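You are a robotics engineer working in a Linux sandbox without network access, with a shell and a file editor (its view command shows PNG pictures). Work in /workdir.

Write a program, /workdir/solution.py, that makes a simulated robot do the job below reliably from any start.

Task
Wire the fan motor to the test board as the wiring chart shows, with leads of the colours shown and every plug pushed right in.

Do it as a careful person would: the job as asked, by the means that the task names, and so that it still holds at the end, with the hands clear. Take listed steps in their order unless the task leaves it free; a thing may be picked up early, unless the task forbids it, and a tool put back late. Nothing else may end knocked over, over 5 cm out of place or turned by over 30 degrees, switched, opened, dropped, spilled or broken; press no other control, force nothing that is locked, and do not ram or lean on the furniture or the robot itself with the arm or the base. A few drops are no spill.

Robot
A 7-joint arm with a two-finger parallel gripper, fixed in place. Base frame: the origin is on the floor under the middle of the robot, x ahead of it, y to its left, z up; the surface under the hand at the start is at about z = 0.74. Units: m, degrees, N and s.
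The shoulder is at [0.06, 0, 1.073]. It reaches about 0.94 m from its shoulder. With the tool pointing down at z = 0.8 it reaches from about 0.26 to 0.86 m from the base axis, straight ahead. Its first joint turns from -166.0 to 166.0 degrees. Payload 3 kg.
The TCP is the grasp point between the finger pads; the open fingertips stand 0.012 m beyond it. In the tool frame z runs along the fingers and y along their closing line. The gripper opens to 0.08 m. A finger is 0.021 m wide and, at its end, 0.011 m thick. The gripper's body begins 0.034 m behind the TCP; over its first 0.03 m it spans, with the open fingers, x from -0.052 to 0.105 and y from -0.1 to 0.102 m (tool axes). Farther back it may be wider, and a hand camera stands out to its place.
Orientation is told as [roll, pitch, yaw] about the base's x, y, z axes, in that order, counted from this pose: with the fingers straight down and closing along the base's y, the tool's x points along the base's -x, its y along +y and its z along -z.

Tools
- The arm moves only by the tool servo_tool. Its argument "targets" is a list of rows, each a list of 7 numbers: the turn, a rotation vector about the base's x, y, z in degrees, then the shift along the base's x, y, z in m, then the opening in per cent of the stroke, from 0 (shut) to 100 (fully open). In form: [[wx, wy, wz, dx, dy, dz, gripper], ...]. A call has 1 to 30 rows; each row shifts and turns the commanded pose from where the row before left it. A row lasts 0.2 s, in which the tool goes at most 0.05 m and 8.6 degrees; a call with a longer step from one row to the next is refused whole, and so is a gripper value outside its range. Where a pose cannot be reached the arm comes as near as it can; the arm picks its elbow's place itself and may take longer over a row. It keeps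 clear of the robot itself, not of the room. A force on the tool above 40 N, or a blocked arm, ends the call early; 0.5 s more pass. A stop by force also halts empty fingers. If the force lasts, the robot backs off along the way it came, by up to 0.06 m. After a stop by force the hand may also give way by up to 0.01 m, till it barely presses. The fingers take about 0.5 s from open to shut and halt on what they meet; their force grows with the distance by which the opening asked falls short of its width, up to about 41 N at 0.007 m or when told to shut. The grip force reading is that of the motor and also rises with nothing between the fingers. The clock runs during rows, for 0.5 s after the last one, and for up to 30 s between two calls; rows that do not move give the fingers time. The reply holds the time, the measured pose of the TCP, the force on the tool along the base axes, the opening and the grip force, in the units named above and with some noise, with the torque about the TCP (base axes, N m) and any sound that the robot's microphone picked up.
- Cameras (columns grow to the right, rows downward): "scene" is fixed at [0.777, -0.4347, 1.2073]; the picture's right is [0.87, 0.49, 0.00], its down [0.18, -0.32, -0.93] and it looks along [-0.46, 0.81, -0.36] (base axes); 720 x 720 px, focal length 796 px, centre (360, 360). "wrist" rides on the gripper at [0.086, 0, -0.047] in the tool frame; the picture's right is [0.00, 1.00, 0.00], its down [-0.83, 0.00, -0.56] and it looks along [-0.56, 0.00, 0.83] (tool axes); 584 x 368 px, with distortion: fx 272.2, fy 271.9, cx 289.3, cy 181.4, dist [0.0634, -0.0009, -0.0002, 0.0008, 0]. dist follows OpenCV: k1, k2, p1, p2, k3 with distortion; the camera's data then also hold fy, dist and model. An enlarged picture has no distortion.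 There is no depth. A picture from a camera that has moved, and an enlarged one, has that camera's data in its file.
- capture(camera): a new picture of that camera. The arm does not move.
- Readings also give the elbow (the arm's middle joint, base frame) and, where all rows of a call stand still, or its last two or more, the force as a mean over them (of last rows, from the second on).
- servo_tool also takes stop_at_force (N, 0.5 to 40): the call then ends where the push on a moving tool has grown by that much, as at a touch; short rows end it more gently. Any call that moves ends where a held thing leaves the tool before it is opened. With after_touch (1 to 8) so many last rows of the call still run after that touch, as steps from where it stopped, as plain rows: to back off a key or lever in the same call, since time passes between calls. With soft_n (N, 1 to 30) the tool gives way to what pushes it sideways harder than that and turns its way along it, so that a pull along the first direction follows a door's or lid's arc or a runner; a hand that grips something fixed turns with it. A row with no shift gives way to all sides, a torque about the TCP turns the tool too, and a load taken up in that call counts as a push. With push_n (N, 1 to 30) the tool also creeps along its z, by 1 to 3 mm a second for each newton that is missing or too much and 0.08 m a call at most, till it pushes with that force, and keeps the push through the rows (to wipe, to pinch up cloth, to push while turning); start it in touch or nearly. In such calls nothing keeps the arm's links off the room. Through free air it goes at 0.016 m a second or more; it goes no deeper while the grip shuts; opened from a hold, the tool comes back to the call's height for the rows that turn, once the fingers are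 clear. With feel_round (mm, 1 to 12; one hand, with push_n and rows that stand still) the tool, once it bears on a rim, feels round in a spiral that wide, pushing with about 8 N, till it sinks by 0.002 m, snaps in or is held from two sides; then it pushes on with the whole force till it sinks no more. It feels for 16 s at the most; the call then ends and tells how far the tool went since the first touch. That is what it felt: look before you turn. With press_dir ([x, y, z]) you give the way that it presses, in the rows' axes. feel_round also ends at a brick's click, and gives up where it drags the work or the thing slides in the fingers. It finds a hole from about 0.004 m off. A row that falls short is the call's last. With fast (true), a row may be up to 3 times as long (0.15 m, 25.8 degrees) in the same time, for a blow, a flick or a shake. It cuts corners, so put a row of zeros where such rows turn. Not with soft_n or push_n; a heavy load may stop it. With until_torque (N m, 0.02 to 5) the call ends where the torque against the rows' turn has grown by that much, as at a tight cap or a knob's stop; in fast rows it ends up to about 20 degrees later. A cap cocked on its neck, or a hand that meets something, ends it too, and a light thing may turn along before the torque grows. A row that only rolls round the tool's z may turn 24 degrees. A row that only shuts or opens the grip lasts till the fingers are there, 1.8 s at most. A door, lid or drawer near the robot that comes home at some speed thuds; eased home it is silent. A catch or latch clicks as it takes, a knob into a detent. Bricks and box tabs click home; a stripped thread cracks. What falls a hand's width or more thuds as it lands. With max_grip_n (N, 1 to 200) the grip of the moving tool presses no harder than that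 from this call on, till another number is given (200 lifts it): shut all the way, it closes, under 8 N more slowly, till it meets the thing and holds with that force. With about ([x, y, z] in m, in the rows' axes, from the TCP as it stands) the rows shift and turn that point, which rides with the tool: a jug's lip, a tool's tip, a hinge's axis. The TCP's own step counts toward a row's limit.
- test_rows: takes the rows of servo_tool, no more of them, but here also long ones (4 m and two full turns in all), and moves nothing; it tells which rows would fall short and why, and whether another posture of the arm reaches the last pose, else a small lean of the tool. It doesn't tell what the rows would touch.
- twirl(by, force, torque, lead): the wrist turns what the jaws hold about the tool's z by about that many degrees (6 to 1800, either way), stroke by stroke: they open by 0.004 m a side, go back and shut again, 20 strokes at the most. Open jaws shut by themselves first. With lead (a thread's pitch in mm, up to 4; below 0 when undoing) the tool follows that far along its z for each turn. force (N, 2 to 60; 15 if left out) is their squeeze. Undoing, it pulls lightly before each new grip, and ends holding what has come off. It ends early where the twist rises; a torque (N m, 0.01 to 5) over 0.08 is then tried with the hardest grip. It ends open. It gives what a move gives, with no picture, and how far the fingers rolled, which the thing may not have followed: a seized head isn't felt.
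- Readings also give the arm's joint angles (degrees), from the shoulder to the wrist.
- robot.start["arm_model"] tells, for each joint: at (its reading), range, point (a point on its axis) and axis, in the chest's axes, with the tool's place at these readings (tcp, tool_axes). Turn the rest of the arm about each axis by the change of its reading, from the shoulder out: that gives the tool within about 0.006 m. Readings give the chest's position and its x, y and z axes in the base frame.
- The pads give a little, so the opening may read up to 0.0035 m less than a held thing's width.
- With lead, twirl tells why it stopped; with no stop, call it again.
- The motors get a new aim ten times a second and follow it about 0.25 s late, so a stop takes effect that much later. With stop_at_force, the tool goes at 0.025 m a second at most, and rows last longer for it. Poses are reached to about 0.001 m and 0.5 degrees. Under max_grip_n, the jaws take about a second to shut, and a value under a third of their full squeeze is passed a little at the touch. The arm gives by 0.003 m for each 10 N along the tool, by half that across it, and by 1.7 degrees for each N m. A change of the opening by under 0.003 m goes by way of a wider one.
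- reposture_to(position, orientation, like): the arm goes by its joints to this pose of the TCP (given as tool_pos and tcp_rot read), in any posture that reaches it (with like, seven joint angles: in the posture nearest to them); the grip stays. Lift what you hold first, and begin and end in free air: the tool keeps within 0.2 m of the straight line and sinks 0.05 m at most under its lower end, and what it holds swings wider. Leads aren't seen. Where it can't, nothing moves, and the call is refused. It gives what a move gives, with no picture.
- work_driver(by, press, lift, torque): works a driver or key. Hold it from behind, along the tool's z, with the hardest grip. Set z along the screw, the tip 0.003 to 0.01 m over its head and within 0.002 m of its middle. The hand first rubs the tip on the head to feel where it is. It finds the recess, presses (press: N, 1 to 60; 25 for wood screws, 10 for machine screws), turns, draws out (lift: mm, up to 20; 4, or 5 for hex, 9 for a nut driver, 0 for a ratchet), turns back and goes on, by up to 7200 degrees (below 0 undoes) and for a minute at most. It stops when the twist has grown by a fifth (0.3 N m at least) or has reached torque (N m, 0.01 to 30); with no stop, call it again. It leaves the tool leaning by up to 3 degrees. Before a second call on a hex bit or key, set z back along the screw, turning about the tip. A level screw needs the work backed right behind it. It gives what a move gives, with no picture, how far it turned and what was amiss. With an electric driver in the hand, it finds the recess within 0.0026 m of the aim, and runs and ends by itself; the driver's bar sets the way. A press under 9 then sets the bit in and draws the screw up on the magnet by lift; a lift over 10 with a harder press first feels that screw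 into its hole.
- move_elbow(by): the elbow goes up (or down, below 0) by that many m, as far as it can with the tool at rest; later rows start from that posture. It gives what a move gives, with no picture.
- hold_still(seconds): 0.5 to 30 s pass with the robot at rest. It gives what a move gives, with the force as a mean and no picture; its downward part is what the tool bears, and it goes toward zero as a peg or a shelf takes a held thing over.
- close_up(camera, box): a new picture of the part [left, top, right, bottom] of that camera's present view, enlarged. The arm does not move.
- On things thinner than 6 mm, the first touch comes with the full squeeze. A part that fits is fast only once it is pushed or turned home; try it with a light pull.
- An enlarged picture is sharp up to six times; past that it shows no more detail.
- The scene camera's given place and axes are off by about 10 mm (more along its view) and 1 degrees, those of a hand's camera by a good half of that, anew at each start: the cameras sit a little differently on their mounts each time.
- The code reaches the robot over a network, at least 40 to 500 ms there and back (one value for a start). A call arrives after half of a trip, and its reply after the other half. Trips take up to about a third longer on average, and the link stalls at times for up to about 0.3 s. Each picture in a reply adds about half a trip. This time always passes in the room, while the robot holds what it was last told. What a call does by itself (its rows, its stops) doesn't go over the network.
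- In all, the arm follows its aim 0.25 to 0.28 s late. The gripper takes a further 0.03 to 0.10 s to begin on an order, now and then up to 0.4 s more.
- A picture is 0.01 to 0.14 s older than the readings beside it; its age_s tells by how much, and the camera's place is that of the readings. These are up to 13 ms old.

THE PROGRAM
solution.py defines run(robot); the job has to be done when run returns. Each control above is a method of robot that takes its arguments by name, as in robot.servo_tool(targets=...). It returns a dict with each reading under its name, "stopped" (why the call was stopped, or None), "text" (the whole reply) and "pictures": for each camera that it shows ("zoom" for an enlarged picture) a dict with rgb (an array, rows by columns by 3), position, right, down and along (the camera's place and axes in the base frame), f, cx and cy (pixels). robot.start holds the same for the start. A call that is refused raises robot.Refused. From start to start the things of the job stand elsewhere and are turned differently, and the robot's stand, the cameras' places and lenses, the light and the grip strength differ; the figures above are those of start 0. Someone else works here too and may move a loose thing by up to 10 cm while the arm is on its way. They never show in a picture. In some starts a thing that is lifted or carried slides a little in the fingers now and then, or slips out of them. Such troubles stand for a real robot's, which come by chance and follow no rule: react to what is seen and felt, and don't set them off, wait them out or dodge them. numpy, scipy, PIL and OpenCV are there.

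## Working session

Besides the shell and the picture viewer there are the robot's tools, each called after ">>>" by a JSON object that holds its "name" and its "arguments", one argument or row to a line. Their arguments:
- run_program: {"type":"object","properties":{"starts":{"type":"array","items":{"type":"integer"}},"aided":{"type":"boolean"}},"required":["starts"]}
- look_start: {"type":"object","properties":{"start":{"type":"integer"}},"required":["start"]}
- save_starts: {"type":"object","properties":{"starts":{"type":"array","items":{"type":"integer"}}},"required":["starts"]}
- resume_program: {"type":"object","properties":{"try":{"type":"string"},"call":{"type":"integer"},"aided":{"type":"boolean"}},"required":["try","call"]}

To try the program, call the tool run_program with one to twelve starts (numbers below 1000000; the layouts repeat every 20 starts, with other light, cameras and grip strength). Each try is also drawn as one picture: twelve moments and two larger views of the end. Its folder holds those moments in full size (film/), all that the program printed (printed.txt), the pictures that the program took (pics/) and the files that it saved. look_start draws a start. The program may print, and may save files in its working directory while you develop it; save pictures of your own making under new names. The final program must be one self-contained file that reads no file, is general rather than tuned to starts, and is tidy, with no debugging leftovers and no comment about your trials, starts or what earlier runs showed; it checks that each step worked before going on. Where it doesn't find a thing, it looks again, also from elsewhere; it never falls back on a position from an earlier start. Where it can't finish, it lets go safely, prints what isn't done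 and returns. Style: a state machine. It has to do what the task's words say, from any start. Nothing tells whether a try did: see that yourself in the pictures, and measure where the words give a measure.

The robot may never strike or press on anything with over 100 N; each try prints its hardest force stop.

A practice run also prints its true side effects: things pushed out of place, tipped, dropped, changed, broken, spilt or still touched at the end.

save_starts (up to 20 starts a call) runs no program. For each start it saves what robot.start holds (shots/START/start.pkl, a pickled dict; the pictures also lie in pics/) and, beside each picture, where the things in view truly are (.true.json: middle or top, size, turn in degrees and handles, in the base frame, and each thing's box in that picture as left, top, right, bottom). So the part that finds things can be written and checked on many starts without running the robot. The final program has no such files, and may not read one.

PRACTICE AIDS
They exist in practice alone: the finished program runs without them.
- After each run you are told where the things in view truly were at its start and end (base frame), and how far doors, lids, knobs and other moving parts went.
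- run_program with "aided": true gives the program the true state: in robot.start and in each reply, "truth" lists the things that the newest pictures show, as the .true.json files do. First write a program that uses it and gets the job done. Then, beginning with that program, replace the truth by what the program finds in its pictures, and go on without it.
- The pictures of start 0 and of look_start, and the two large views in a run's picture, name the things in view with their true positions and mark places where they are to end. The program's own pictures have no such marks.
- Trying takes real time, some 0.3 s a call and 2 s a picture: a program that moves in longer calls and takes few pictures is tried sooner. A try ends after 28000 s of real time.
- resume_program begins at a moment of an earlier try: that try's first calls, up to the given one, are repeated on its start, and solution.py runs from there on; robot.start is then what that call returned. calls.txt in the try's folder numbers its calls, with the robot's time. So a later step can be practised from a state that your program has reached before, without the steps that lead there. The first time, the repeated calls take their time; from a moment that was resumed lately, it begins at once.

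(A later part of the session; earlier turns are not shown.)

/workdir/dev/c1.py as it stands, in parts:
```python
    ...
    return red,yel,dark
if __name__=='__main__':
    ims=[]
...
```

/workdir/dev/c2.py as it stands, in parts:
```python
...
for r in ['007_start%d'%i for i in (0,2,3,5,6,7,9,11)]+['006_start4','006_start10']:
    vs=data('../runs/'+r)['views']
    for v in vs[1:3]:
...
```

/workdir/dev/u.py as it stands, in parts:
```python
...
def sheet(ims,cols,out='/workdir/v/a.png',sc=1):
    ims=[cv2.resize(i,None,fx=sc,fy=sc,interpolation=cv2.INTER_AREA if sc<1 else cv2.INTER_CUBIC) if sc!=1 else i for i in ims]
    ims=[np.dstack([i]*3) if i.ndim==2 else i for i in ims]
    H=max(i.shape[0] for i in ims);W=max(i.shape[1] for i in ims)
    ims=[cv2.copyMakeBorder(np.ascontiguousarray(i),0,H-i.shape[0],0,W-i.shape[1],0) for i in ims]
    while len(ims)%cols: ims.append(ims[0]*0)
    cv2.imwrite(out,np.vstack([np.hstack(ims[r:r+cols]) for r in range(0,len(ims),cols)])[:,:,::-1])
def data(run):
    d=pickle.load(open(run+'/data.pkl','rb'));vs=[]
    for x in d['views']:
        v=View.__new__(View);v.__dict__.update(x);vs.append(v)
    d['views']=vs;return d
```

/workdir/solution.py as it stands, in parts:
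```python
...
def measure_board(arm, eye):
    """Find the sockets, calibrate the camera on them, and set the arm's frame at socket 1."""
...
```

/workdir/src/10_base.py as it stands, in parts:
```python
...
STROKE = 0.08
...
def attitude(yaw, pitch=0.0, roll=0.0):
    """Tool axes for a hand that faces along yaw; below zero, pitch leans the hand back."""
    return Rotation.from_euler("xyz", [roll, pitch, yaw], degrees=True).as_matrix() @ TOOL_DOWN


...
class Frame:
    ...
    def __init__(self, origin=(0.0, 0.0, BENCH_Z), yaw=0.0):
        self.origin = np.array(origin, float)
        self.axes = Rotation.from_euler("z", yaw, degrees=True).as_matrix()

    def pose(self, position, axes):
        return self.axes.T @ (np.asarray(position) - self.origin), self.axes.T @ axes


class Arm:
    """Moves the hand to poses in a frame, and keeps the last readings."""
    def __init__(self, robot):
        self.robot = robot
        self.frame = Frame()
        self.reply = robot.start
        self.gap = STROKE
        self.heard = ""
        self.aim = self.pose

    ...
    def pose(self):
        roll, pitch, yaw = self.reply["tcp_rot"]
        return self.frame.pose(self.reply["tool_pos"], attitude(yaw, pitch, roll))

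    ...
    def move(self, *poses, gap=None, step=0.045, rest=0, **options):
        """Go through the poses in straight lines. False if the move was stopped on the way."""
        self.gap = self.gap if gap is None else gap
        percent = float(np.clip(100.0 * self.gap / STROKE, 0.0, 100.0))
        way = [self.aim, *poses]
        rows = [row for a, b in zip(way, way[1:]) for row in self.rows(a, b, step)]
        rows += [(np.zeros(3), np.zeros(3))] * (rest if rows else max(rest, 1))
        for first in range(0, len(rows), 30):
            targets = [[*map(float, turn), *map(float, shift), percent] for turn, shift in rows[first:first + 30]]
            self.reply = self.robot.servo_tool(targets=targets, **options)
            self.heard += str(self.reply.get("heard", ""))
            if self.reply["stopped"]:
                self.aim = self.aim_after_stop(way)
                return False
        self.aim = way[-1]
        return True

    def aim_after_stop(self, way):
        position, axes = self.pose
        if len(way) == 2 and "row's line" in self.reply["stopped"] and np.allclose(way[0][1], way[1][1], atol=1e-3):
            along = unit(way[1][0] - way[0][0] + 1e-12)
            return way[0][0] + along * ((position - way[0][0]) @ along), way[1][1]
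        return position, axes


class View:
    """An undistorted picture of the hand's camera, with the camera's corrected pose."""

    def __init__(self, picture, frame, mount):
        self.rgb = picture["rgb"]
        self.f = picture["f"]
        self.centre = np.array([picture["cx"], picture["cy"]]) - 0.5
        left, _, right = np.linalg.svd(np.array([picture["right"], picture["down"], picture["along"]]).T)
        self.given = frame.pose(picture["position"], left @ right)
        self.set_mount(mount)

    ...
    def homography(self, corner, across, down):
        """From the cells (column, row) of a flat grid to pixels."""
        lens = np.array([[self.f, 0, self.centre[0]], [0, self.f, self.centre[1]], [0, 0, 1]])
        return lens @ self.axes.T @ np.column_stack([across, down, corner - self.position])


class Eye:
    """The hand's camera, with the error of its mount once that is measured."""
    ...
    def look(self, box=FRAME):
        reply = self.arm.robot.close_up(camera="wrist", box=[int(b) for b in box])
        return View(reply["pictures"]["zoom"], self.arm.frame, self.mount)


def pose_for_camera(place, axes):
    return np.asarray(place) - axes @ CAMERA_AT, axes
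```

View /workdir/v/a.png

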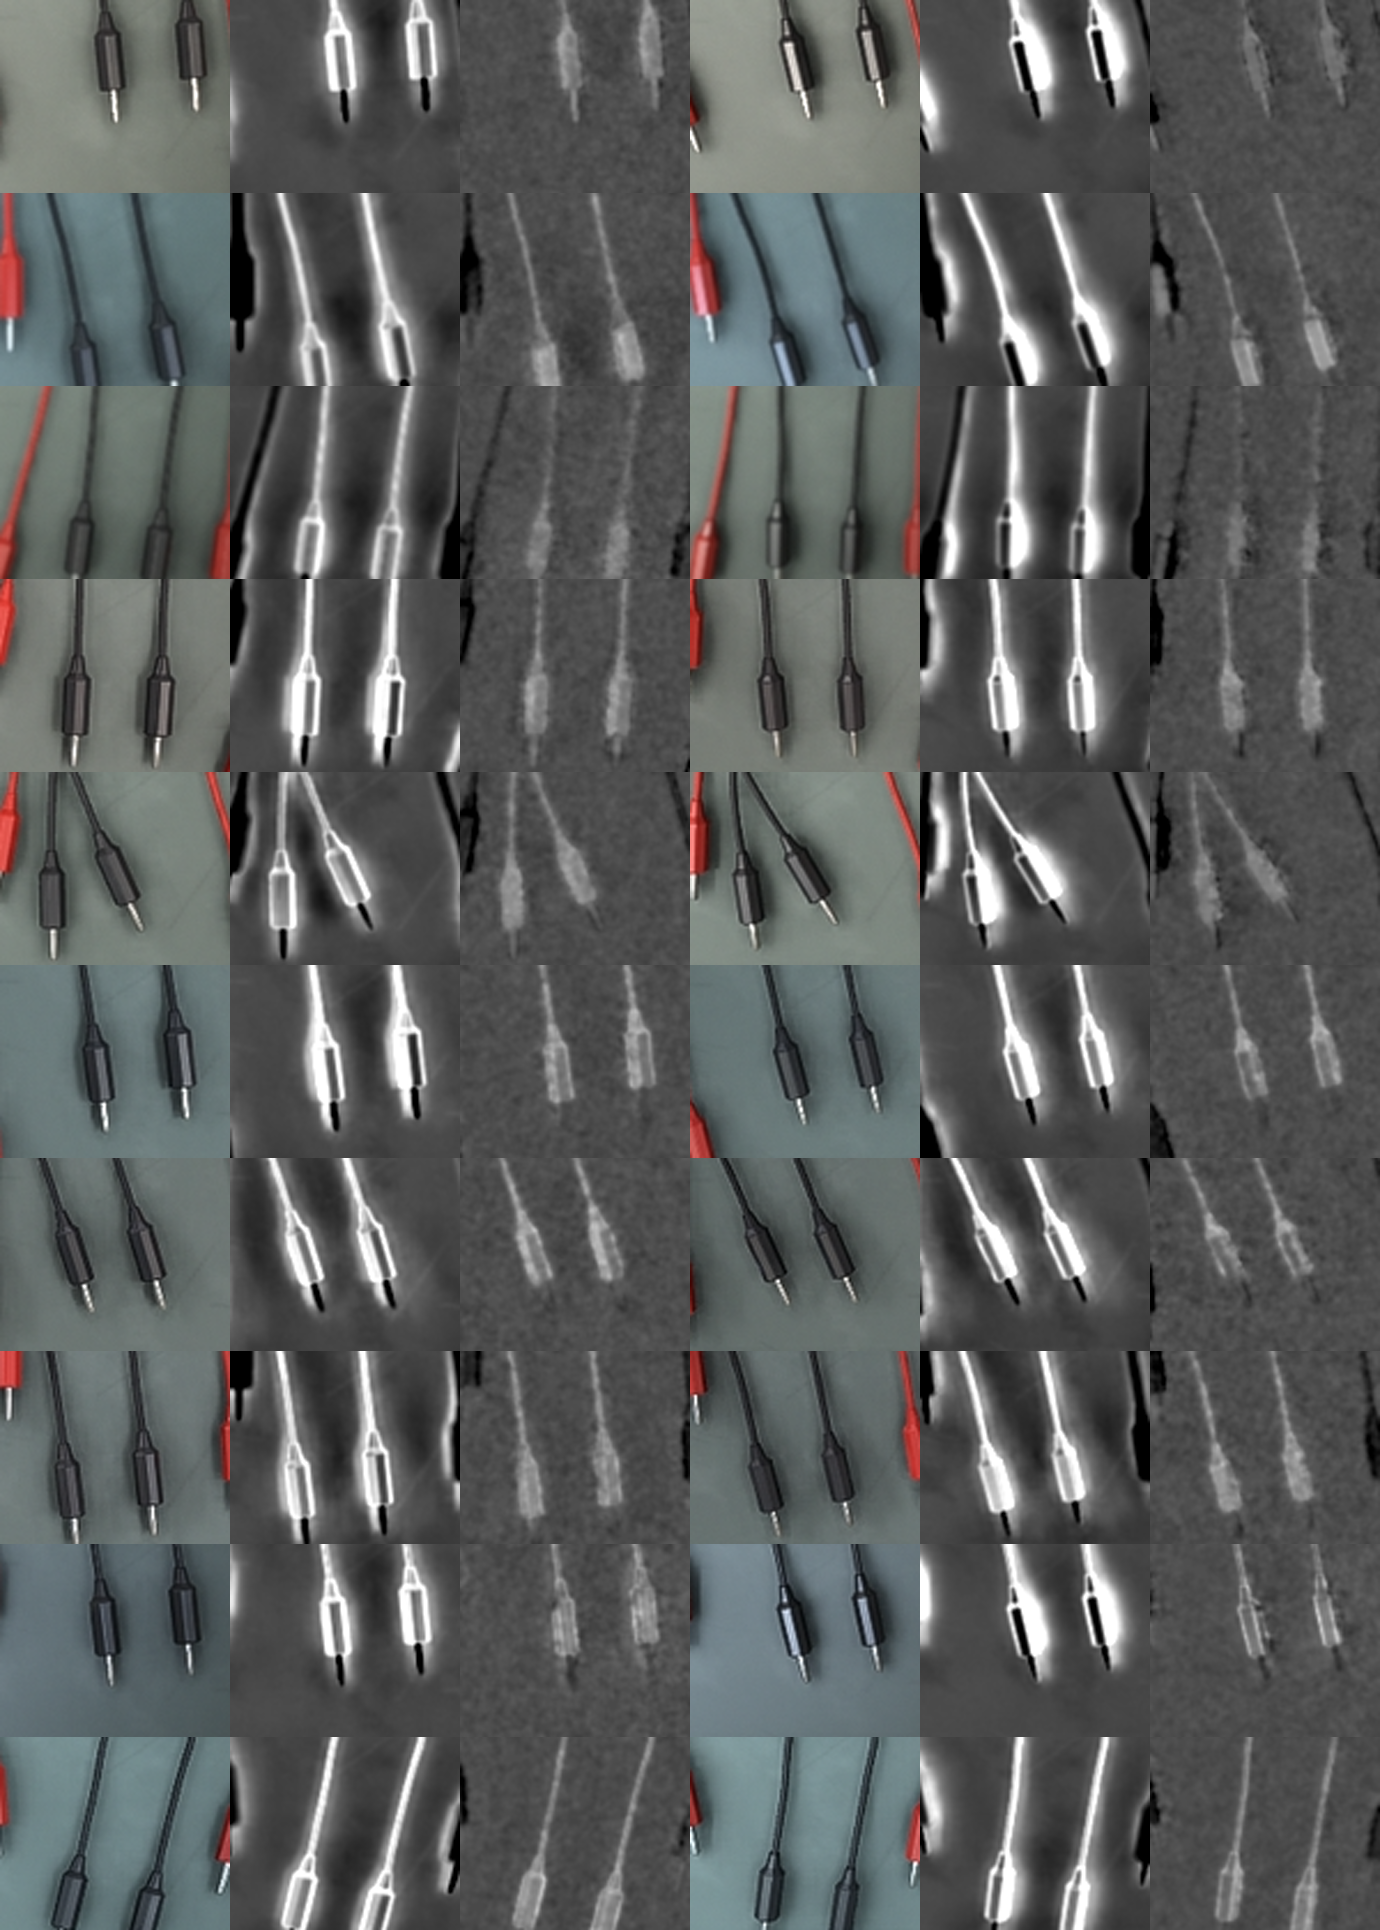

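```bash
cd /workdir && python3 - <<'EOF'
import re
s=open('src/10_base.py').read()
s=s.replace('''        self.aim = way[-1]
        return True
''','''        self.aim = way[-1]
        return True

    def travel(self, *poses, gap=None, rest=1):
        """Move through free air. False if the hand could only come near the last pose."""
        arrived = self.move(*poses, gap=gap, rest=rest)
        position, axes = self.pose
        turn = Rotation.from_matrix(axes @ self.aim[1].T).magnitude()
        if np.linalg.norm(position - self.aim[0]) > 0.005 or turn > np.radians(2.5):
            self.aim, arrived = (position, axes), False
        return arrived
''')
s=s.replace('''    def __init__(self, picture, frame, mount):
        self.rgb = picture["rgb"]
''','''    def __init__(self, picture, frame, mount, hand=None, gap=STROKE):
        self.rgb = picture["rgb"]
        self.hand, self.gap = hand, gap
''')
s=s.replace('''self.arm.frame, self.mount)''','''self.arm.frame, self.mount, self.arm.pose, self.arm.opening)''')
open('src/10_base.py','w').write(s)
EOF
cat > dev/run_collect.py <<'EOF'


def run(robot):
    import pickle,time
    t0=time.time()
    np.set_printoptions(precision=4,suppress=True,linewidth=200)
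    arm=Arm(robot);eye=Eye(arm)
    sockets=measure_board(arm,eye)
    views=[];log=[]
    tp=pose_for_camera([-.24,-.20,.36],attitude(0,-50));ok=arm.travel(tp);log.append(ok)
    chart=eye.look()
    for k,y in enumerate(np.linspace(-.60,.06,7)):
        tp=pose_for_camera([-.16 if k%2==0 else -.27,y,.27],attitude(0,15));ok=arm.travel(tp,rest=2);log.append((ok,int(1000*np.linalg.norm(arm.pose[0]-tp[0]))))
        views.append(eye.look())
    pickle.dump(dict(origin=arm.frame.origin,axes=arm.frame.axes,mount=eye.mount,sockets=sockets,views=[v.__dict__ for v in views+[chart]]),open('data.pkl','wb'))
    print('.'*300);print(log)
EOF
cat src/*.py dev/run_collect.py > solution.py
```

```text
(no output)
```

>>> {"name": "run_program", "arguments": {
  "starts": [12,13,14,15,16,17,18,19,4,5,8,10]
}}

```text
start 12: the program ran to its end; ended at 40 s after 39 calls; force stops 0; side effects: none; picture: runs/008_start12/film.png
truly, at the start (base frame, m): red test lead middle [0.207, 0.348, 0.744]; red plug middle [0.221, 0.481, 0.746], turned -16.0 degrees; red plug middle [0.26, 0.469, 0.746], turned -18.0 degrees; yellow test lead middle [0.216, 0.355, 0.743]; yellow plug middle [0.317, 0.44, 0.746], turned -54.0 degrees; yellow plug middle [0.339, 0.406, 0.746], turned -59.0 degrees; red test lead middle [0.296, 0.298, 0.742]; red plug middle [0.388, 0.394, 0.746], turned -53.0 degrees; red plug middle [0.412, 0.362, 0.746], turned -53.0 degrees; black test lead middle [0.364, 0.196, 0.742]; black plug middle [0.425, 0.313, 0.746], turned -36.0 degrees; black plug middle [0.458, 0.29, 0.746], turned -36.0 degrees; red test lead middle [0.44, 0.166, 0.742]; red plug middle [0.509, 0.281, 0.746], turned -37.0 degrees; red plug middle [0.539, 0.254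, 0.746], turned -39.0 degrees; yellow test lead middle [0.498, 0.134, 0.742]
truly, at the end (base frame, m): red test lead middle [0.207, 0.348, 0.744]; red plug middle [0.221, 0.481, 0.746], turned -16.0 degrees; red plug middle [0.26, 0.469, 0.746], turned -18.0 degrees; yellow test lead middle [0.216, 0.355, 0.743]; yellow plug middle [0.317, 0.44, 0.746], turned -54.0 degrees; yellow plug middle [0.339, 0.406, 0.746], turned -59.0 degrees; red test lead middle [0.296, 0.298, 0.742]; red plug middle [0.388, 0.394, 0.746], turned -53.0 degrees; red plug middle [0.412, 0.362, 0.746], turned -53.0 degrees; black test lead middle [0.364, 0.196, 0.742]; black plug middle [0.425, 0.313, 0.746], turned -36.0 degrees; black plug middle [0.458, 0.29, 0.746], turned -36.0 degrees; red test lead middle [0.44, 0.166, 0.742]; red plug middle [0.509, 0.281, 0.746], turned -37.0 degrees; red plug middle [0.539, 0.254, 0.746], turned -39.0 degrees; yellow test lead middle [0.498, 0.134, 0.742]
board [0.3213287477954442, 0.5626302510782748, 0.7403646036416147] 44.97017915287533 [0.0022496905786201825, 0.0012675830735598042, 0.009705939644961302, -0.0043207340991669166, -0.004419637261344057, -0.0005480838463449728] (0.07956899386835625, 0.00013627693572934444, 79)
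............................................................................................................................................................................................................................................................................................................
[True, (True, 3), (True, 1), (True, 2), (True, 2), (True, 1), (True, 2), (True, 2)]

start 13: the program ran to its end; ended at 41 s after 36 calls; force stops 0; side effects: none; picture: runs/008_start13/film.png
truly, at the start (base frame, m): red test lead middle [0.184, 0.447, 0.742]; red plug middle [0.275, 0.542, 0.746], turned -52.0 degrees; red plug middle [0.3, 0.511, 0.746], turned -52.0 degrees; yellow test lead middle [0.303, 0.292, 0.744]; yellow plug middle [0.304, 0.42, 0.746], turned -17.0 degrees; yellow plug middle [0.346, 0.422, 0.746], turned -9.0 degrees; red test lead middle [0.324, 0.288, 0.743]; red plug middle [0.402, 0.387, 0.746], turned -51.0 degrees; red plug middle [0.434, 0.37, 0.746], turned -44.0 degrees; black test lead middle [0.361, 0.214, 0.742]; black plug middle [0.432, 0.326, 0.746], turned -41.0 degrees; black plug middle [0.463, 0.3, 0.746], turned -41.0 degrees; red test lead middle [0.324, 0.15, 0.743]; red plug middle [0.392, 0.264, 0.746], turned -38.0 degrees; red plug middle [0.423, 0.239, 0.746], turned -39.0 degrees; yellow test lead middle [0.446, 0.175, 0.742]
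truly, at the end (base frame, m): red test lead middle [0.184, 0.447, 0.742]; red plug middle [0.275, 0.542, 0.746], turned -52.0 degrees; red plug middle [0.3, 0.511, 0.746], turned -52.0 degrees; yellow test lead middle [0.303, 0.292, 0.744]; yellow plug middle [0.304, 0.42, 0.746], turned -17.0 degrees; yellow plug middle [0.346, 0.422, 0.746], turned -9.0 degrees; red test lead middle [0.324, 0.288, 0.743]; red plug middle [0.402, 0.387, 0.746], turned -51.0 degrees; red plug middle [0.434, 0.37, 0.746], turned -44.0 degrees; black test lead middle [0.361, 0.214, 0.742]; black plug middle [0.432, 0.326, 0.746], turned -41.0 degrees; black plug middle [0.463, 0.3, 0.746], turned -41.0 degrees; red test lead middle [0.324, 0.15, 0.743]; red plug middle [0.392, 0.264, 0.746], turned -38.0 degrees; red plug middle [0.423, 0.239, 0.746], turned -39.0 degrees; yellow test lead middle [0.446, 0.175, 0.742]
board [0.32187796045345085, 0.5612788872807688, 0.7396478802007971] 44.98202986727927 [-0.007070763016260698, 0.004404595443891218, 0.005864426523146596, -0.0034843938150649063, -0.009819187796734755, -0.004018937561287545] (0.07852321118838451, 0.00016135249043154428, 67)
............................................................................................................................................................................................................................................................................................................
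[True, (True, 2), (True, 1), (True, 1), (True, 1), (True, 1), (True, 0), (True, 1)]

start 14: the program ran to its end; ended at 37 s after 36 calls; force stops 0; side effects: none; picture: runs/008_start14/film.png
truly, at the start (base frame, m): red test lead middle [0.195, 0.53, 0.742]; red plug middle [0.232, 0.657, 0.746], turned -25.0 degrees; red plug middle [0.269, 0.64, 0.746], turned -25.0 degrees; yellow test lead middle [0.26, 0.424, 0.744]; yellow plug middle [0.281, 0.556, 0.746], turned -21.0 degrees; yellow plug middle [0.333, 0.538, 0.746], turned -24.0 degrees; red test lead middle [0.306, 0.454, 0.743]; red plug middle [0.402, 0.545, 0.746], turned -58.0 degrees; red plug middle [0.425, 0.511, 0.746], turned -54.0 degrees; black test lead middle [0.361, 0.312, 0.742]; black plug middle [0.404, 0.429, 0.746], turned -35.0 degrees; black plug middle [0.447, 0.423, 0.746], turned -30.0 degrees; red test lead middle [0.379, 0.281, 0.743]; red plug middle [0.465, 0.381, 0.746], turned -43.0 degrees; red plug middle [0.489, 0.354, 0.746], turned -49.0 degrees; yellow test lead middle [0.434, 0.201, 0.742]
truly, at the end (base frame, m): red test lead middle [0.195, 0.53, 0.742]; red plug middle [0.232, 0.657, 0.746], turned -25.0 degrees; red plug middle [0.269, 0.64, 0.746], turned -25.0 degrees; yellow test lead middle [0.26, 0.424, 0.744]; yellow plug middle [0.281, 0.556, 0.746], turned -21.0 degrees; yellow plug middle [0.333, 0.538, 0.746], turned -24.0 degrees; red test lead middle [0.306, 0.454, 0.743]; red plug middle [0.402, 0.545, 0.746], turned -58.0 degrees; red plug middle [0.425, 0.511, 0.746], turned -54.0 degrees; black test lead middle [0.361, 0.312, 0.742]; black plug middle [0.404, 0.429, 0.746], turned -35.0 degrees; black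 plug middle [0.447, 0.423, 0.746], turned -30.0 degrees; red test lead middle [0.379, 0.281, 0.743]; red plug middle [0.465, 0.381, 0.746], turned -43.0 degrees; red plug middle [0.489, 0.354, 0.746], turned -49.0 degrees; yellow test lead middle [0.434, 0.201, 0.742]
board [0.32097277694022924, 0.7029548791876452, 0.7392785927867978] 45.03663677983242 [-0.0027537084683793333, 0.001530082224073493, 0.007309982751014933, -0.0038145418353123803, 0.011062025982993912, -0.0016729386152875374] (0.088053836054121, 0.0001594979451745375, 66)
............................................................................................................................................................................................................................................................................................................
[True, (True, 3), (True, 2), (True, 3), (True, 1), (True, 2), (True, 1), (True, 2)]

start 15: the program ran to its end; ended at 39 s after 39 calls; force stops 0; side effects: none; picture: runs/008_start15/film.png
truly, at the start (base frame, m): red test lead middle [0.347, 0.133, 0.742]; red plug middle [0.47, 0.182, 0.746], turned -77.0 degrees; red plug middle [0.479, 0.143, 0.746], turned -77.0 degrees; yellow test lead middle [0.324, 0.058, 0.742]; yellow plug middle [0.455, 0.076, 0.746], turned -91.0 degrees; yellow plug middle [0.455, 0.036, 0.746], turned -91.0 degrees; red test lead middle [0.395, 0.006, 0.742]; red plug middle [0.527, 0.017, 0.746], turned -94.0 degrees; red plug middle [0.524, -0.023, 0.746], turned -94.0 degrees; black test lead middle [0.335, -0.083, 0.742]; black plug middle [0.468, -0.075, 0.746], turned -95.0 degrees; black plug middle [0.464, -0.115, 0.746], turned -95.0 degrees; red test lead middle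 [0.313, -0.15, 0.742]; red plug middle [0.445, -0.163, 0.746], turned -104.0 degrees; red plug middle [0.435, -0.202, 0.746], turned -104.0 degrees; yellow test lead middle [0.396, -0.251, 0.742]
truly, at the end (base frame, m): red test lead middle [0.347, 0.133, 0.742]; red plug middle [0.47, 0.182, 0.746], turned -77.0 degrees; red plug middle [0.479, 0.143, 0.746], turned -77.0 degrees; yellow test lead middle [0.324, 0.058, 0.742]; yellow plug middle [0.455, 0.076, 0.746], turned -91.0 degrees; yellow plug middle [0.455, 0.036, 0.746], turned -91.0 degrees; red test lead middle [0.395, 0.006, 0.742]; red plug middle [0.527, 0.017, 0.746], turned -94.0 degrees; red plug middle [0.524, -0.023, 0.746], turned -94.0 degrees; black test lead middle [0.335, -0.083, 0.742]; black plug middle [0.468, -0.075, 0.746], turned -95.0 degrees; black plug middle [0.464, -0.115, 0.746], turned -95.0 degrees; red test lead middle [0.313, -0.15, 0.742]; red plug middle [0.445, -0.163, 0.746], turned -104.0 degrees; red plug middle [0.435, -0.202, 0.746], turned -104.0 degrees; yellow test lead middle [0.396, -0.251, 0.742]
board [0.5756687894706447, 0.1695488205712773, 0.7398799951741802] 0.0023697944666396104 [0.0066773571193082725, 0.0011649266383737438, 0.001755904008324144, 0.008874418874981438, 0.002331390486568291, 0.007836855649170802] (0.05060842698098072, 0.00014429567406327534, 76)
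............................................................................................................................................................................................................................................................................................................
[True, (True, 1), (True, 0), (True, 1), (True, 1), (True, 1), (True, 1), (True, 1)]

start 16: the program ran to its end; ended at 45 s after 36 calls; force stops 0; side effects: none; picture: runs/008_start16/film.png
truly, at the start (base frame, m): red test lead middle [0.204, 0.576, 0.742]; red plug middle [0.266, 0.694, 0.746], turned -37.0 degrees; red plug middle [0.298, 0.67, 0.746], turned -37.0 degrees; yellow test lead middle [0.27, 0.487, 0.742]; yellow plug middle [0.319, 0.61, 0.746], turned -27.0 degrees; yellow plug middle [0.354, 0.59, 0.746], turned -30.0 degrees; red test lead middle [0.362, 0.474, 0.742]; red plug middle [0.438, 0.583, 0.746], turned -41.0 degrees; red plug middle [0.467, 0.553, 0.746], turned -51.0 degrees; black test lead middle [0.417, 0.433, 0.742]; black plug middle [0.496, 0.54, 0.746], turned -45.0 degrees; black plug middle [0.524, 0.511, 0.746], turned -45.0 degrees; red test lead middle [0.447, 0.328, 0.742]; red plug middle [0.518, 0.439, 0.746], turned -40.0 degrees; red plug middle [0.549, 0.413, 0.746], turned -40.0 degrees; yellow test lead middle [0.432, 0.234, 0.741]
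truly, at the end (base frame, m): red test lead middle [0.204, 0.576, 0.742]; red plug middle [0.266, 0.694, 0.746], turned -37.0 degrees; red plug middle [0.298, 0.67, 0.746], turned -37.0 degrees; yellow test lead middle [0.27, 0.487, 0.742]; yellow plug middle [0.319, 0.61, 0.746], turned -27.0 degrees; yellow plug middle [0.354, 0.59, 0.746], turned -30.0 degrees; red test lead middle [0.362, 0.474, 0.742]; red plug middle [0.438, 0.583, 0.746], turned -41.0 degrees; red plug middle [0.467, 0.553, 0.746], turned -51.0 degrees; black test lead middle [0.417, 0.433, 0.742]; black plug middle [0.496, 0.54, 0.746], turned -45.0 degrees; black plug middle [0.524, 0.511, 0.746], turned -45.0 degrees; red test lead middle [0.447, 0.328, 0.742]; red plug middle [0.518, 0.439, 0.746], turned -40.0 degrees; red plug middle [0.549, 0.413, 0.746], turned -40.0 degrees; yellow test lead middle [0.432, 0.234, 0.741]
board [0.3566330181740066, 0.7397458577950462, 0.7397096976880133] 44.94356293946634 [-0.002860712029329208, -0.002125384225997441, 0.013408737614683426, -0.0018490537527336866, 0.0031236177501613, -0.0014690200267568683] (0.08974087251271463, 0.0001583862439748612, 66)
............................................................................................................................................................................................................................................................................................................
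[True, (True, 2), (True, 1), (True, 1), (True, 1), (True, 1), (True, 2), (True, 3)]

start 17: the program ran to its end; ended at 44 s after 36 calls; force stops 0; side effects: none; picture: runs/008_start17/film.png
truly, at the start (base frame, m): red test lead middle [0.339, 0.141, 0.743]; red plug middle [0.47, 0.163, 0.746], turned -89.0 degrees; red plug middle [0.47, 0.123, 0.746], turned -89.0 degrees; yellow test lead middle [0.417, 0.112, 0.752]; yellow plug middle [0.541, 0.135, 0.746], turned -79.0 degrees; yellow plug middle [0.548, 0.096, 0.746], turned -79.0 degrees; red test lead middle [0.418, 0.046, 0.742]; red plug middle [0.55, 0.058, 0.746], turned -93.0 degrees; red plug middle [0.547, 0.018, 0.746], turned -93.0 degrees; black test lead middle [0.429, -0.016, 0.742]; black plug middle [0.562, -0.014, 0.746], turned -98.0 degrees; black plug middle [0.556, -0.054, 0.746], turned -98.0 degrees; red test lead middle [0.441, -0.107, 0.742]; red plug middle [0.573, -0.102, 0.746], turned -97.0 degrees; red plug middle [0.569, -0.142, 0.746], turned -97.0 degrees; yellow test lead middle [0.387, -0.189, 0.742]
truly, at the end (base frame, m): red test lead middle [0.339, 0.141, 0.743]; red plug middle [0.47, 0.163, 0.746], turned -89.0 degrees; red plug middle [0.47, 0.123, 0.746], turned -89.0 degrees; yellow test lead middle [0.417, 0.112, 0.752]; yellow plug middle [0.541, 0.135, 0.746], turned -79.0 degrees; yellow plug middle [0.548, 0.096, 0.746], turned -79.0 degrees; red test lead middle [0.418, 0.046, 0.742]; red plug middle [0.55, 0.058, 0.746], turned -93.0 degrees; red plug middle [0.547, 0.018, 0.746], turned -93.0 degrees; black test lead middle [0.429, -0.016, 0.742]; black plug middle [0.562, -0.014, 0.746], turned -98.0 degrees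; black plug middle [0.556, -0.054, 0.746], turned -98.0 degrees; red test lead middle [0.441, -0.107, 0.742]; red plug middle [0.573, -0.102, 0.746], turned -97.0 degrees; red plug middle [0.569, -0.142, 0.746], turned -97.0 degrees; yellow test lead middle [0.387, -0.189, 0.742]
board [0.6253027353587749, 0.22049531905637992, 0.7397021819545117] -0.008099764723806727 [0.00027497338700855094, 0.0006137359846688065, -0.0030832825898181883, 0.00965098709215576, 0.001708768315936748, -0.002753380395657225] (0.0997128328628386, 0.0001720868458601952, 67)
............................................................................................................................................................................................................................................................................................................
[True, (True, 0), (True, 1), (True, 0), (True, 0), (True, 0), (True, 0), (True, 1)]

start 18: the program ran to its end; ended at 47 s after 39 calls; force stops 0; side effects: none; picture: runs/008_start18/film.png
truly, at the start (base frame, m): red test lead middle [0.194, 0.451, 0.742]; red plug middle [0.287, 0.545, 0.746], turned -53.0 degrees; red plug middle [0.311, 0.513, 0.746], turned -53.0 degrees; yellow test lead middle [0.278, 0.421, 0.742]; yellow plug middle [0.379, 0.507, 0.746], turned -58.0 degrees; yellow plug middle [0.4, 0.474, 0.746], turned -58.0 degrees; red test lead middle [0.316, 0.321, 0.744]; red plug middle [0.4, 0.424, 0.746], turned -51.0 degrees; red plug middle [0.427, 0.394, 0.746], turned -46.0 degrees; black test lead middle [0.372, 0.326, 0.743]; black plug middle [0.494, 0.385, 0.746], turned -73.0 degrees; black plug middle [0.5, 0.345, 0.746], turned -70.0 degrees; red test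 lead middle [0.466, 0.181, 0.742]; red plug middle [0.527, 0.299, 0.746], turned -36.0 degrees; red plug middle [0.56, 0.275, 0.746], turned -36.0 degrees; yellow test lead middle [0.52, 0.118, 0.743]
truly, at the end (base frame, m): red test lead middle [0.194, 0.451, 0.742]; red plug middle [0.287, 0.545, 0.746], turned -53.0 degrees; red plug middle [0.311, 0.513, 0.746], turned -53.0 degrees; yellow test lead middle [0.278, 0.421, 0.742]; yellow plug middle [0.379, 0.507, 0.746], turned -58.0 degrees; yellow plug middle [0.4, 0.474, 0.746], turned -58.0 degrees; red test lead middle [0.316, 0.321, 0.744]; red plug middle [0.4, 0.424, 0.746], turned -51.0 degrees; red plug middle [0.427, 0.394, 0.746], turned -46.0 degrees; black test lead middle [0.372, 0.326, 0.743]; black plug middle [0.494, 0.385, 0.746], turned -73.0 degrees; black plug middle [0.5, 0.345, 0.746], turned -70.0 degrees; red test lead middle [0.466, 0.181, 0.742]; red plug middle [0.527, 0.299, 0.746], turned -36.0 degrees; red plug middle [0.56, 0.275, 0.746], turned -36.0 degrees; yellow test lead middle [0.52, 0.118, 0.743]
board [0.3564041209083574, 0.5968446304120566, 0.7399021344459707] 45.091510843694984 [-0.0022100130460499657, 0.004242954939586232, -0.0006549742416310711, -0.0038550565067275886, 0.008028782017279933, -0.0007934769893571395] (0.06066164837996547, 0.00014831286562996828, 85)
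............................................................................................................................................................................................................................................................................................................
[True, (True, 3), (True, 1), (True, 2), (True, 3), (True, 1), (True, 3), (True, 1)]

start 19: the program ran to its end; ended at 46 s after 39 calls; force stops 0; side effects: none; picture: runs/008_start19/film.png
truly, at the start (base frame, m): red test lead middle [0.113, 0.48, 0.742]; red plug middle [0.204, 0.577, 0.746], turned -51.0 degrees; red plug middle [0.228, 0.546, 0.746], turned -52.0 degrees; yellow test lead middle [0.153, 0.41, 0.742]; yellow plug middle [0.243, 0.508, 0.746], turned -51.0 degrees; yellow plug middle [0.268, 0.477, 0.746], turned -51.0 degrees; red test lead middle [0.243, 0.372, 0.742]; red plug middle [0.33, 0.472, 0.746], turned -50.0 degrees; red plug middle [0.356, 0.441, 0.746], turned -50.0 degrees; black test lead middle [0.257, 0.285, 0.742]; black plug middle [0.348, 0.382, 0.746], turned -52.0 degrees; black plug middle [0.373, 0.35, 0.746], turned -52.0 degrees; red test lead middle [0.329, 0.21, 0.742]; red plug middle [0.407, 0.322, 0.746], turned -42.0 degrees; red plug middle [0.43, 0.291, 0.746], turned -47.0 degrees; yellow test lead middle [0.337, 0.168, 0.743]
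truly, at the end (base frame, m): red test lead middle [0.113, 0.48, 0.742]; red plug middle [0.204, 0.577, 0.746], turned -51.0 degrees; red plug middle [0.228, 0.546, 0.746], turned -52.0 degrees; yellow test lead middle [0.153, 0.41, 0.742]; yellow plug middle [0.243, 0.508, 0.746], turned -51.0 degrees; yellow plug middle [0.268, 0.477, 0.746], turned -51.0 degrees; red test lead middle [0.243, 0.372, 0.742]; red plug middle [0.33, 0.472, 0.746], turned -50.0 degrees; red plug middle [0.356, 0.441, 0.746], turned -50.0 degrees; black test lead middle [0.257, 0.285, 0.742]; black plug middle [0.348, 0.382, 0.746], turned -52.0 degrees; black plug middle [0.373, 0.35, 0.746], turned -52.0 degrees; red test lead middle [0.329, 0.21, 0.742]; red plug middle [0.407, 0.322, 0.746], turned -42.0 degrees; red plug middle [0.43, 0.291, 0.746], turned -47.0 degrees; yellow test lead middle [0.337, 0.168, 0.743]
board [0.2506960901935629, 0.6324618696027804, 0.7394659983454812] 44.941700160752305 [0.0019114619915052977, -0.003380660192851945, 0.008123725013108235, -0.00028713715930101544, 0.00615749566590286, 0.013782580523232751] (0.07970034424792441, 0.00014087496594592782, 79)
............................................................................................................................................................................................................................................................................................................
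[True, (True, 1), (True, 1), (True, 1), (True, 1), (True, 1), (True, 2), (True, 0)]

start 4: the program ran to its end; ended at 40 s after 36 calls; force stops 0; side effects: none; picture: runs/008_start4/film.png
truly, at the start (base frame, m): red test lead middle [0.23, 0.5, 0.743]; red plug middle [0.273, 0.626, 0.746], turned -28.0 degrees; red plug middle [0.307, 0.606, 0.746], turned -30.0 degrees; yellow test lead middle [0.226, 0.452, 0.743]; yellow plug middle [0.328, 0.536, 0.746], turned -58.0 degrees; yellow plug middle [0.349, 0.502, 0.746], turned -60.0 degrees; red test lead middle [0.305, 0.455, 0.743]; red plug middle [0.401, 0.54, 0.746], turned -61.0 degrees; red plug middle [0.429, 0.51, 0.746], turned -59.0 degrees; black test lead middle [0.381, 0.311, 0.742]; black plug middle [0.444, 0.428, 0.746], turned -37.0 degrees; black plug middle [0.476, 0.404, 0.746], turned -37.0 degrees; red test lead middle [0.426, 0.241, 0.742]; red plug middle [0.506, 0.347, 0.746], turned -46.0 degrees; red plug middle [0.534, 0.319, 0.746], turned -46.0 degrees; yellow test lead middle [0.508, 0.192, 0.742]
truly, at the end (base frame, m): red test lead middle [0.23, 0.5, 0.743]; red plug middle [0.273, 0.626, 0.746], turned -28.0 degrees; red plug middle [0.307, 0.606, 0.746], turned -30.0 degrees; yellow test lead middle [0.226, 0.452, 0.743]; yellow plug middle [0.328, 0.536, 0.746], turned -58.0 degrees; yellow plug middle [0.349, 0.502, 0.746], turned -60.0 degrees; red test lead middle [0.305, 0.455, 0.743]; red plug middle [0.401, 0.54, 0.746], turned -61.0 degrees; red plug middle [0.429, 0.51, 0.746], turned -59.0 degrees; black test lead middle [0.381, 0.311, 0.742]; black plug middle [0.444, 0.428, 0.746], turned -37.0 degrees; black plug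 middle [0.476, 0.404, 0.746], turned -37.0 degrees; red test lead middle [0.426, 0.241, 0.742]; red plug middle [0.506, 0.347, 0.746], turned -46.0 degrees; red plug middle [0.534, 0.319, 0.746], turned -46.0 degrees; yellow test lead middle [0.508, 0.192, 0.742]
board [0.3568613046166071, 0.668233586004496, 0.7397072964612662] 44.941747154475124 [-0.0006935215968878129, -0.004301516549234552, -0.0029473700474375495, 0.009410814738458076, -0.006969154342646761, 0.005927259558634789] (0.06782654244200514, 0.00016180134026617978, 70)
............................................................................................................................................................................................................................................................................................................
[True, (True, 2), (True, 2), (True, 2), (True, 2), (True, 1), (True, 2), (True, 2)]

start 5: the program ran to its end; ended at 40 s after 36 calls; force stops 0; side effects: none; picture: runs/008_start5/film.png
truly, at the start (base frame, m): red test lead middle [0.217, 0.61, 0.742]; red plug middle [0.298, 0.715, 0.746], turned -46.0 degrees; red plug middle [0.325, 0.686, 0.746], turned -46.0 degrees; yellow test lead middle [0.298, 0.524, 0.743]; yellow plug middle [0.379, 0.632, 0.746], turned -43.0 degrees; yellow plug middle [0.385, 0.616, 0.746], turned -34.0 degrees; red test lead middle [0.336, 0.495, 0.743]; red plug middle [0.434, 0.576, 0.746], turned -63.0 degrees; red plug middle [0.459, 0.555, 0.746], turned -60.0 degrees; black test lead middle [0.392, 0.403, 0.742]; black plug middle [0.472, 0.509, 0.746], turned -45.0 degrees; black plug middle [0.5, 0.48, 0.746], turned -46.0 degrees; red test lead middle [0.407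, 0.337, 0.742]; red plug middle [0.504, 0.428, 0.746], turned -55.0 degrees; red plug middle [0.526, 0.395, 0.746], turned -55.0 degrees; yellow test lead middle [0.464, 0.288, 0.742]
truly, at the end (base frame, m): red test lead middle [0.217, 0.61, 0.742]; red plug middle [0.298, 0.715, 0.746], turned -46.0 degrees; red plug middle [0.325, 0.686, 0.746], turned -46.0 degrees; yellow test lead middle [0.298, 0.524, 0.743]; yellow plug middle [0.379, 0.632, 0.746], turned -43.0 degrees; yellow plug middle [0.385, 0.616, 0.746], turned -34.0 degrees; red test lead middle [0.336, 0.495, 0.743]; red plug middle [0.434, 0.576, 0.746], turned -63.0 degrees; red plug middle [0.459, 0.555, 0.746], turned -60.0 degrees; black test lead middle [0.392, 0.403, 0.742]; black plug middle [0.472, 0.509, 0.746], turned -45.0 degrees; black plug middle [0.5, 0.48, 0.746], turned -46.0 degrees; red test lead middle [0.407, 0.337, 0.742]; red plug middle [0.504, 0.428, 0.746], turned -55.0 degrees; red plug middle [0.526, 0.395, 0.746], turned -55.0 degrees; yellow test lead middle [0.464, 0.288, 0.742]
board [0.3577478290314151, 0.739487618054423, 0.7398835603771796] 45.02925215441142 [0.005250819793006119, -0.0033853708653473376, 0.013516375695248535, -0.006857558047805425, -0.0008466807291626009, 0.0006034547472091923] (0.05113622897499303, 0.0001556183972151559, 67)
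............................................................................................................................................................................................................................................................................................................
[True, (True, 2), (True, 2), (True, 1), (True, 3), (True, 2), (True, 3), (False, 5)]

start 8: the program ran to its end; ended at 53 s after 39 calls; force stops 0; side effects: none; picture: runs/008_start8/film.png
truly, at the start (base frame, m): red test lead middle [0.254, 0.54, 0.742]; red plug middle [0.359, 0.622, 0.746], turned -61.0 degrees; red plug middle [0.378, 0.587, 0.746], turned -61.0 degrees; yellow test lead middle [0.332, 0.46, 0.742]; yellow plug middle [0.433, 0.547, 0.746], turned -58.0 degrees; yellow plug middle [0.454, 0.513, 0.746], turned -58.0 degrees; red test lead middle [0.431, 0.383, 0.742]; red plug middle [0.494, 0.498, 0.746], turned -36.0 degrees; red plug middle [0.527, 0.475, 0.746], turned -36.0 degrees; black test lead middle [0.462, 0.325, 0.742]; black plug middle [0.543, 0.431, 0.746], turned -47.0 degrees; black plug middle [0.571, 0.401, 0.746], turned -47.0 degrees; red test lead middle [0.555, 0.294, 0.742]; red plug middle [0.631, 0.403, 0.746], turned -43.0 degrees; red plug middle [0.66, 0.376, 0.746], turned -44.0 degrees; yellow test lead middle [0.546, 0.16, 0.742]
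truly, at the end (base frame, m): red test lead middle [0.254, 0.54, 0.742]; red plug middle [0.359, 0.622, 0.746], turned -61.0 degrees; red plug middle [0.378, 0.587, 0.746], turned -61.0 degrees; yellow test lead middle [0.332, 0.46, 0.742]; yellow plug middle [0.433, 0.547, 0.746], turned -58.0 degrees; yellow plug middle [0.454, 0.513, 0.746], turned -58.0 degrees; red test lead middle [0.431, 0.383, 0.742]; red plug middle [0.494, 0.498, 0.746], turned -36.0 degrees; red plug middle [0.527, 0.475, 0.746], turned -36.0 degrees; black test lead middle [0.462, 0.325, 0.742]; black plug middle [0.543, 0.431, 0.746], turned -47.0 degrees; black plug middle [0.571, 0.401, 0.746], turned -47.0 degrees; red test lead middle [0.555, 0.294, 0.742]; red plug middle [0.631, 0.403, 0.746], turned -43.0 degrees; red plug middle [0.66, 0.376, 0.746], turned -44.0 degrees; yellow test lead middle [0.546, 0.16, 0.742]
board [0.4287930882630866, 0.6686547285926843, 0.739466220108576] 44.94578515727917 [-0.0018570512058553716, 0.0025067474784936654, -0.00880982181826496, 0.0021777280328433373, 0.012156652665619187, -0.006122288074520507] (0.07512856110002727, 0.0001589982998364542, 86)
............................................................................................................................................................................................................................................................................................................
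[True, (True, 3), (True, 2), (True, 4), (True, 2), (True, 1), (True, 2), (True, 4)]

start 10: the program ran to its end; ended at 49 s after 36 calls; force stops 0; side effects: none; picture: runs/008_start10/film.png
truly, at the start (base frame, m): red test lead middle [0.085, 0.626, 0.75]; red plug middle [0.184, 0.711, 0.746], turned -59.0 degrees; red plug middle [0.204, 0.676, 0.746], turned -59.0 degrees; yellow test lead middle [0.157, 0.501, 0.742]; yellow plug middle [0.254, 0.592, 0.746], turned -55.0 degrees; yellow plug middle [0.277, 0.559, 0.746], turned -55.0 degrees; red test lead middle [0.209, 0.435, 0.742]; red plug middle [0.308, 0.523, 0.746], turned -57.0 degrees; red plug middle [0.329, 0.49, 0.746], turned -57.0 degrees; black test lead middle [0.29, 0.401, 0.742]; black plug middle [0.389, 0.489, 0.746], turned -57.0 degrees; black plug middle [0.411, 0.455, 0.746], turned -57.0 degrees; red test lead middle [0.329, 0.279, 0.742]; red plug middle [0.4, 0.392, 0.746], turned -41.0 degrees; red plug middle [0.43, 0.365, 0.746], turned -41.0 degrees; yellow test lead middle [0.382, 0.213, 0.742]
truly, at the end (base frame, m): red test lead middle [0.085, 0.626, 0.75]; red plug middle [0.184, 0.711, 0.746], turned -59.0 degrees; red plug middle [0.204, 0.676, 0.746], turned -59.0 degrees; yellow test lead middle [0.157, 0.501, 0.742]; yellow plug middle [0.254, 0.592, 0.746], turned -55.0 degrees; yellow plug middle [0.277, 0.559, 0.746], turned -55.0 degrees; red test lead middle [0.209, 0.435, 0.742]; red plug middle [0.308, 0.523, 0.746], turned -57.0 degrees; red plug middle [0.329, 0.49, 0.746], turned -57.0 degrees; black test lead middle [0.29, 0.401, 0.742]; black plug middle [0.389, 0.489, 0.746], turned -57.0 degrees; black plug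 middle [0.411, 0.455, 0.746], turned -57.0 degrees; red test lead middle [0.329, 0.279, 0.742]; red plug middle [0.4, 0.392, 0.746], turned -41.0 degrees; red plug middle [0.43, 0.365, 0.746], turned -41.0 degrees; yellow test lead middle [0.382, 0.213, 0.742]
board [0.2507435375156539, 0.7031846733281846, 0.7396008330547671] 44.9604137639011 [0.00560762395605816, 0.000971665159849898, 0.0026224350826764458, 0.0031888538211005436, 0.011175489121534415, 0.0022386855121341964] (0.06945063672242817, 0.000156288253967724, 68)
............................................................................................................................................................................................................................................................................................................
[True, (True, 2), (True, 3), (True, 4), (True, 3), (True, 2), (True, 3), (True, 2)]
```

```bash
cd /workdir && ls runs/008_start12 runs/008_start12/film | head -30; tail -3 runs/008_start12/calls.txt | cut -c1-300; cd dev; cat > o2.py <<'EOF'
from u import *
def ortho(v,z,x0=0.03,x1=-0.36,y0=0.22,y1=-0.76,s=0.00125):
    H=v.homography(np.array([x0,y0,z]),np.array([0,-s,0]),np.array([-s,0,0]))
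    n=(int((y0-y1)/s),int((x0-x1)/s))
    im=cv2.warpPerspective(v.rgb,H,n,flags=cv2.INTER_LINEAR|cv2.WARP_INVERSE_MAP)
    ok=np.ones(v.rgb.shape[:2],np.uint8);ok[275:]=0
    m=cv2.warpPerspective(ok,H,n,flags=cv2.INTER_NEAREST|cv2.WARP_INVERSE_MAP)
    Y=y0-s*np.arange(n[0])[None];X=x0-s*np.arange(n[1])[:,None]
    w=m/(1e-3+(Y-v.position[1])**2+0*X)**4
    return im,w
def mosaic(vs,z=0.004,**k):
    o=[ortho(v,z,**k) for v in vs]
    return (sum(i*w[...,None] for i,w in o)/(1e-9+sum(w for i,w in o))[...,None]).astype(np.uint8)
if __name__=='__main__':
  ims=[]
  for r in ['008_start%d'%i for i in range(12,20)]:
    im=mosaic(data('../runs/'+r)['views'][:7])
    cv2.putText(im,r,(3,14),0,.5,(255,0,255),1);ims.append(im)
  sheet(ims,2)
EOF
python3 o2.py
```

```text
runs/008_start12:
calls.txt
data.pkl
film
film.png
pics
printed.txt
solution.py

runs/008_start12/film:
00_0s.png
01_6s.png
02_6s.png
03_13s.png
04_20s.png
05_20s.png
06_28s.png
07_28s.png
08_34s.png
09_39s.png
10_39s.png
11_40s.png
37 37.6 s close_up
38 39.4 s servo_tool
39 39.5 s close_up
```

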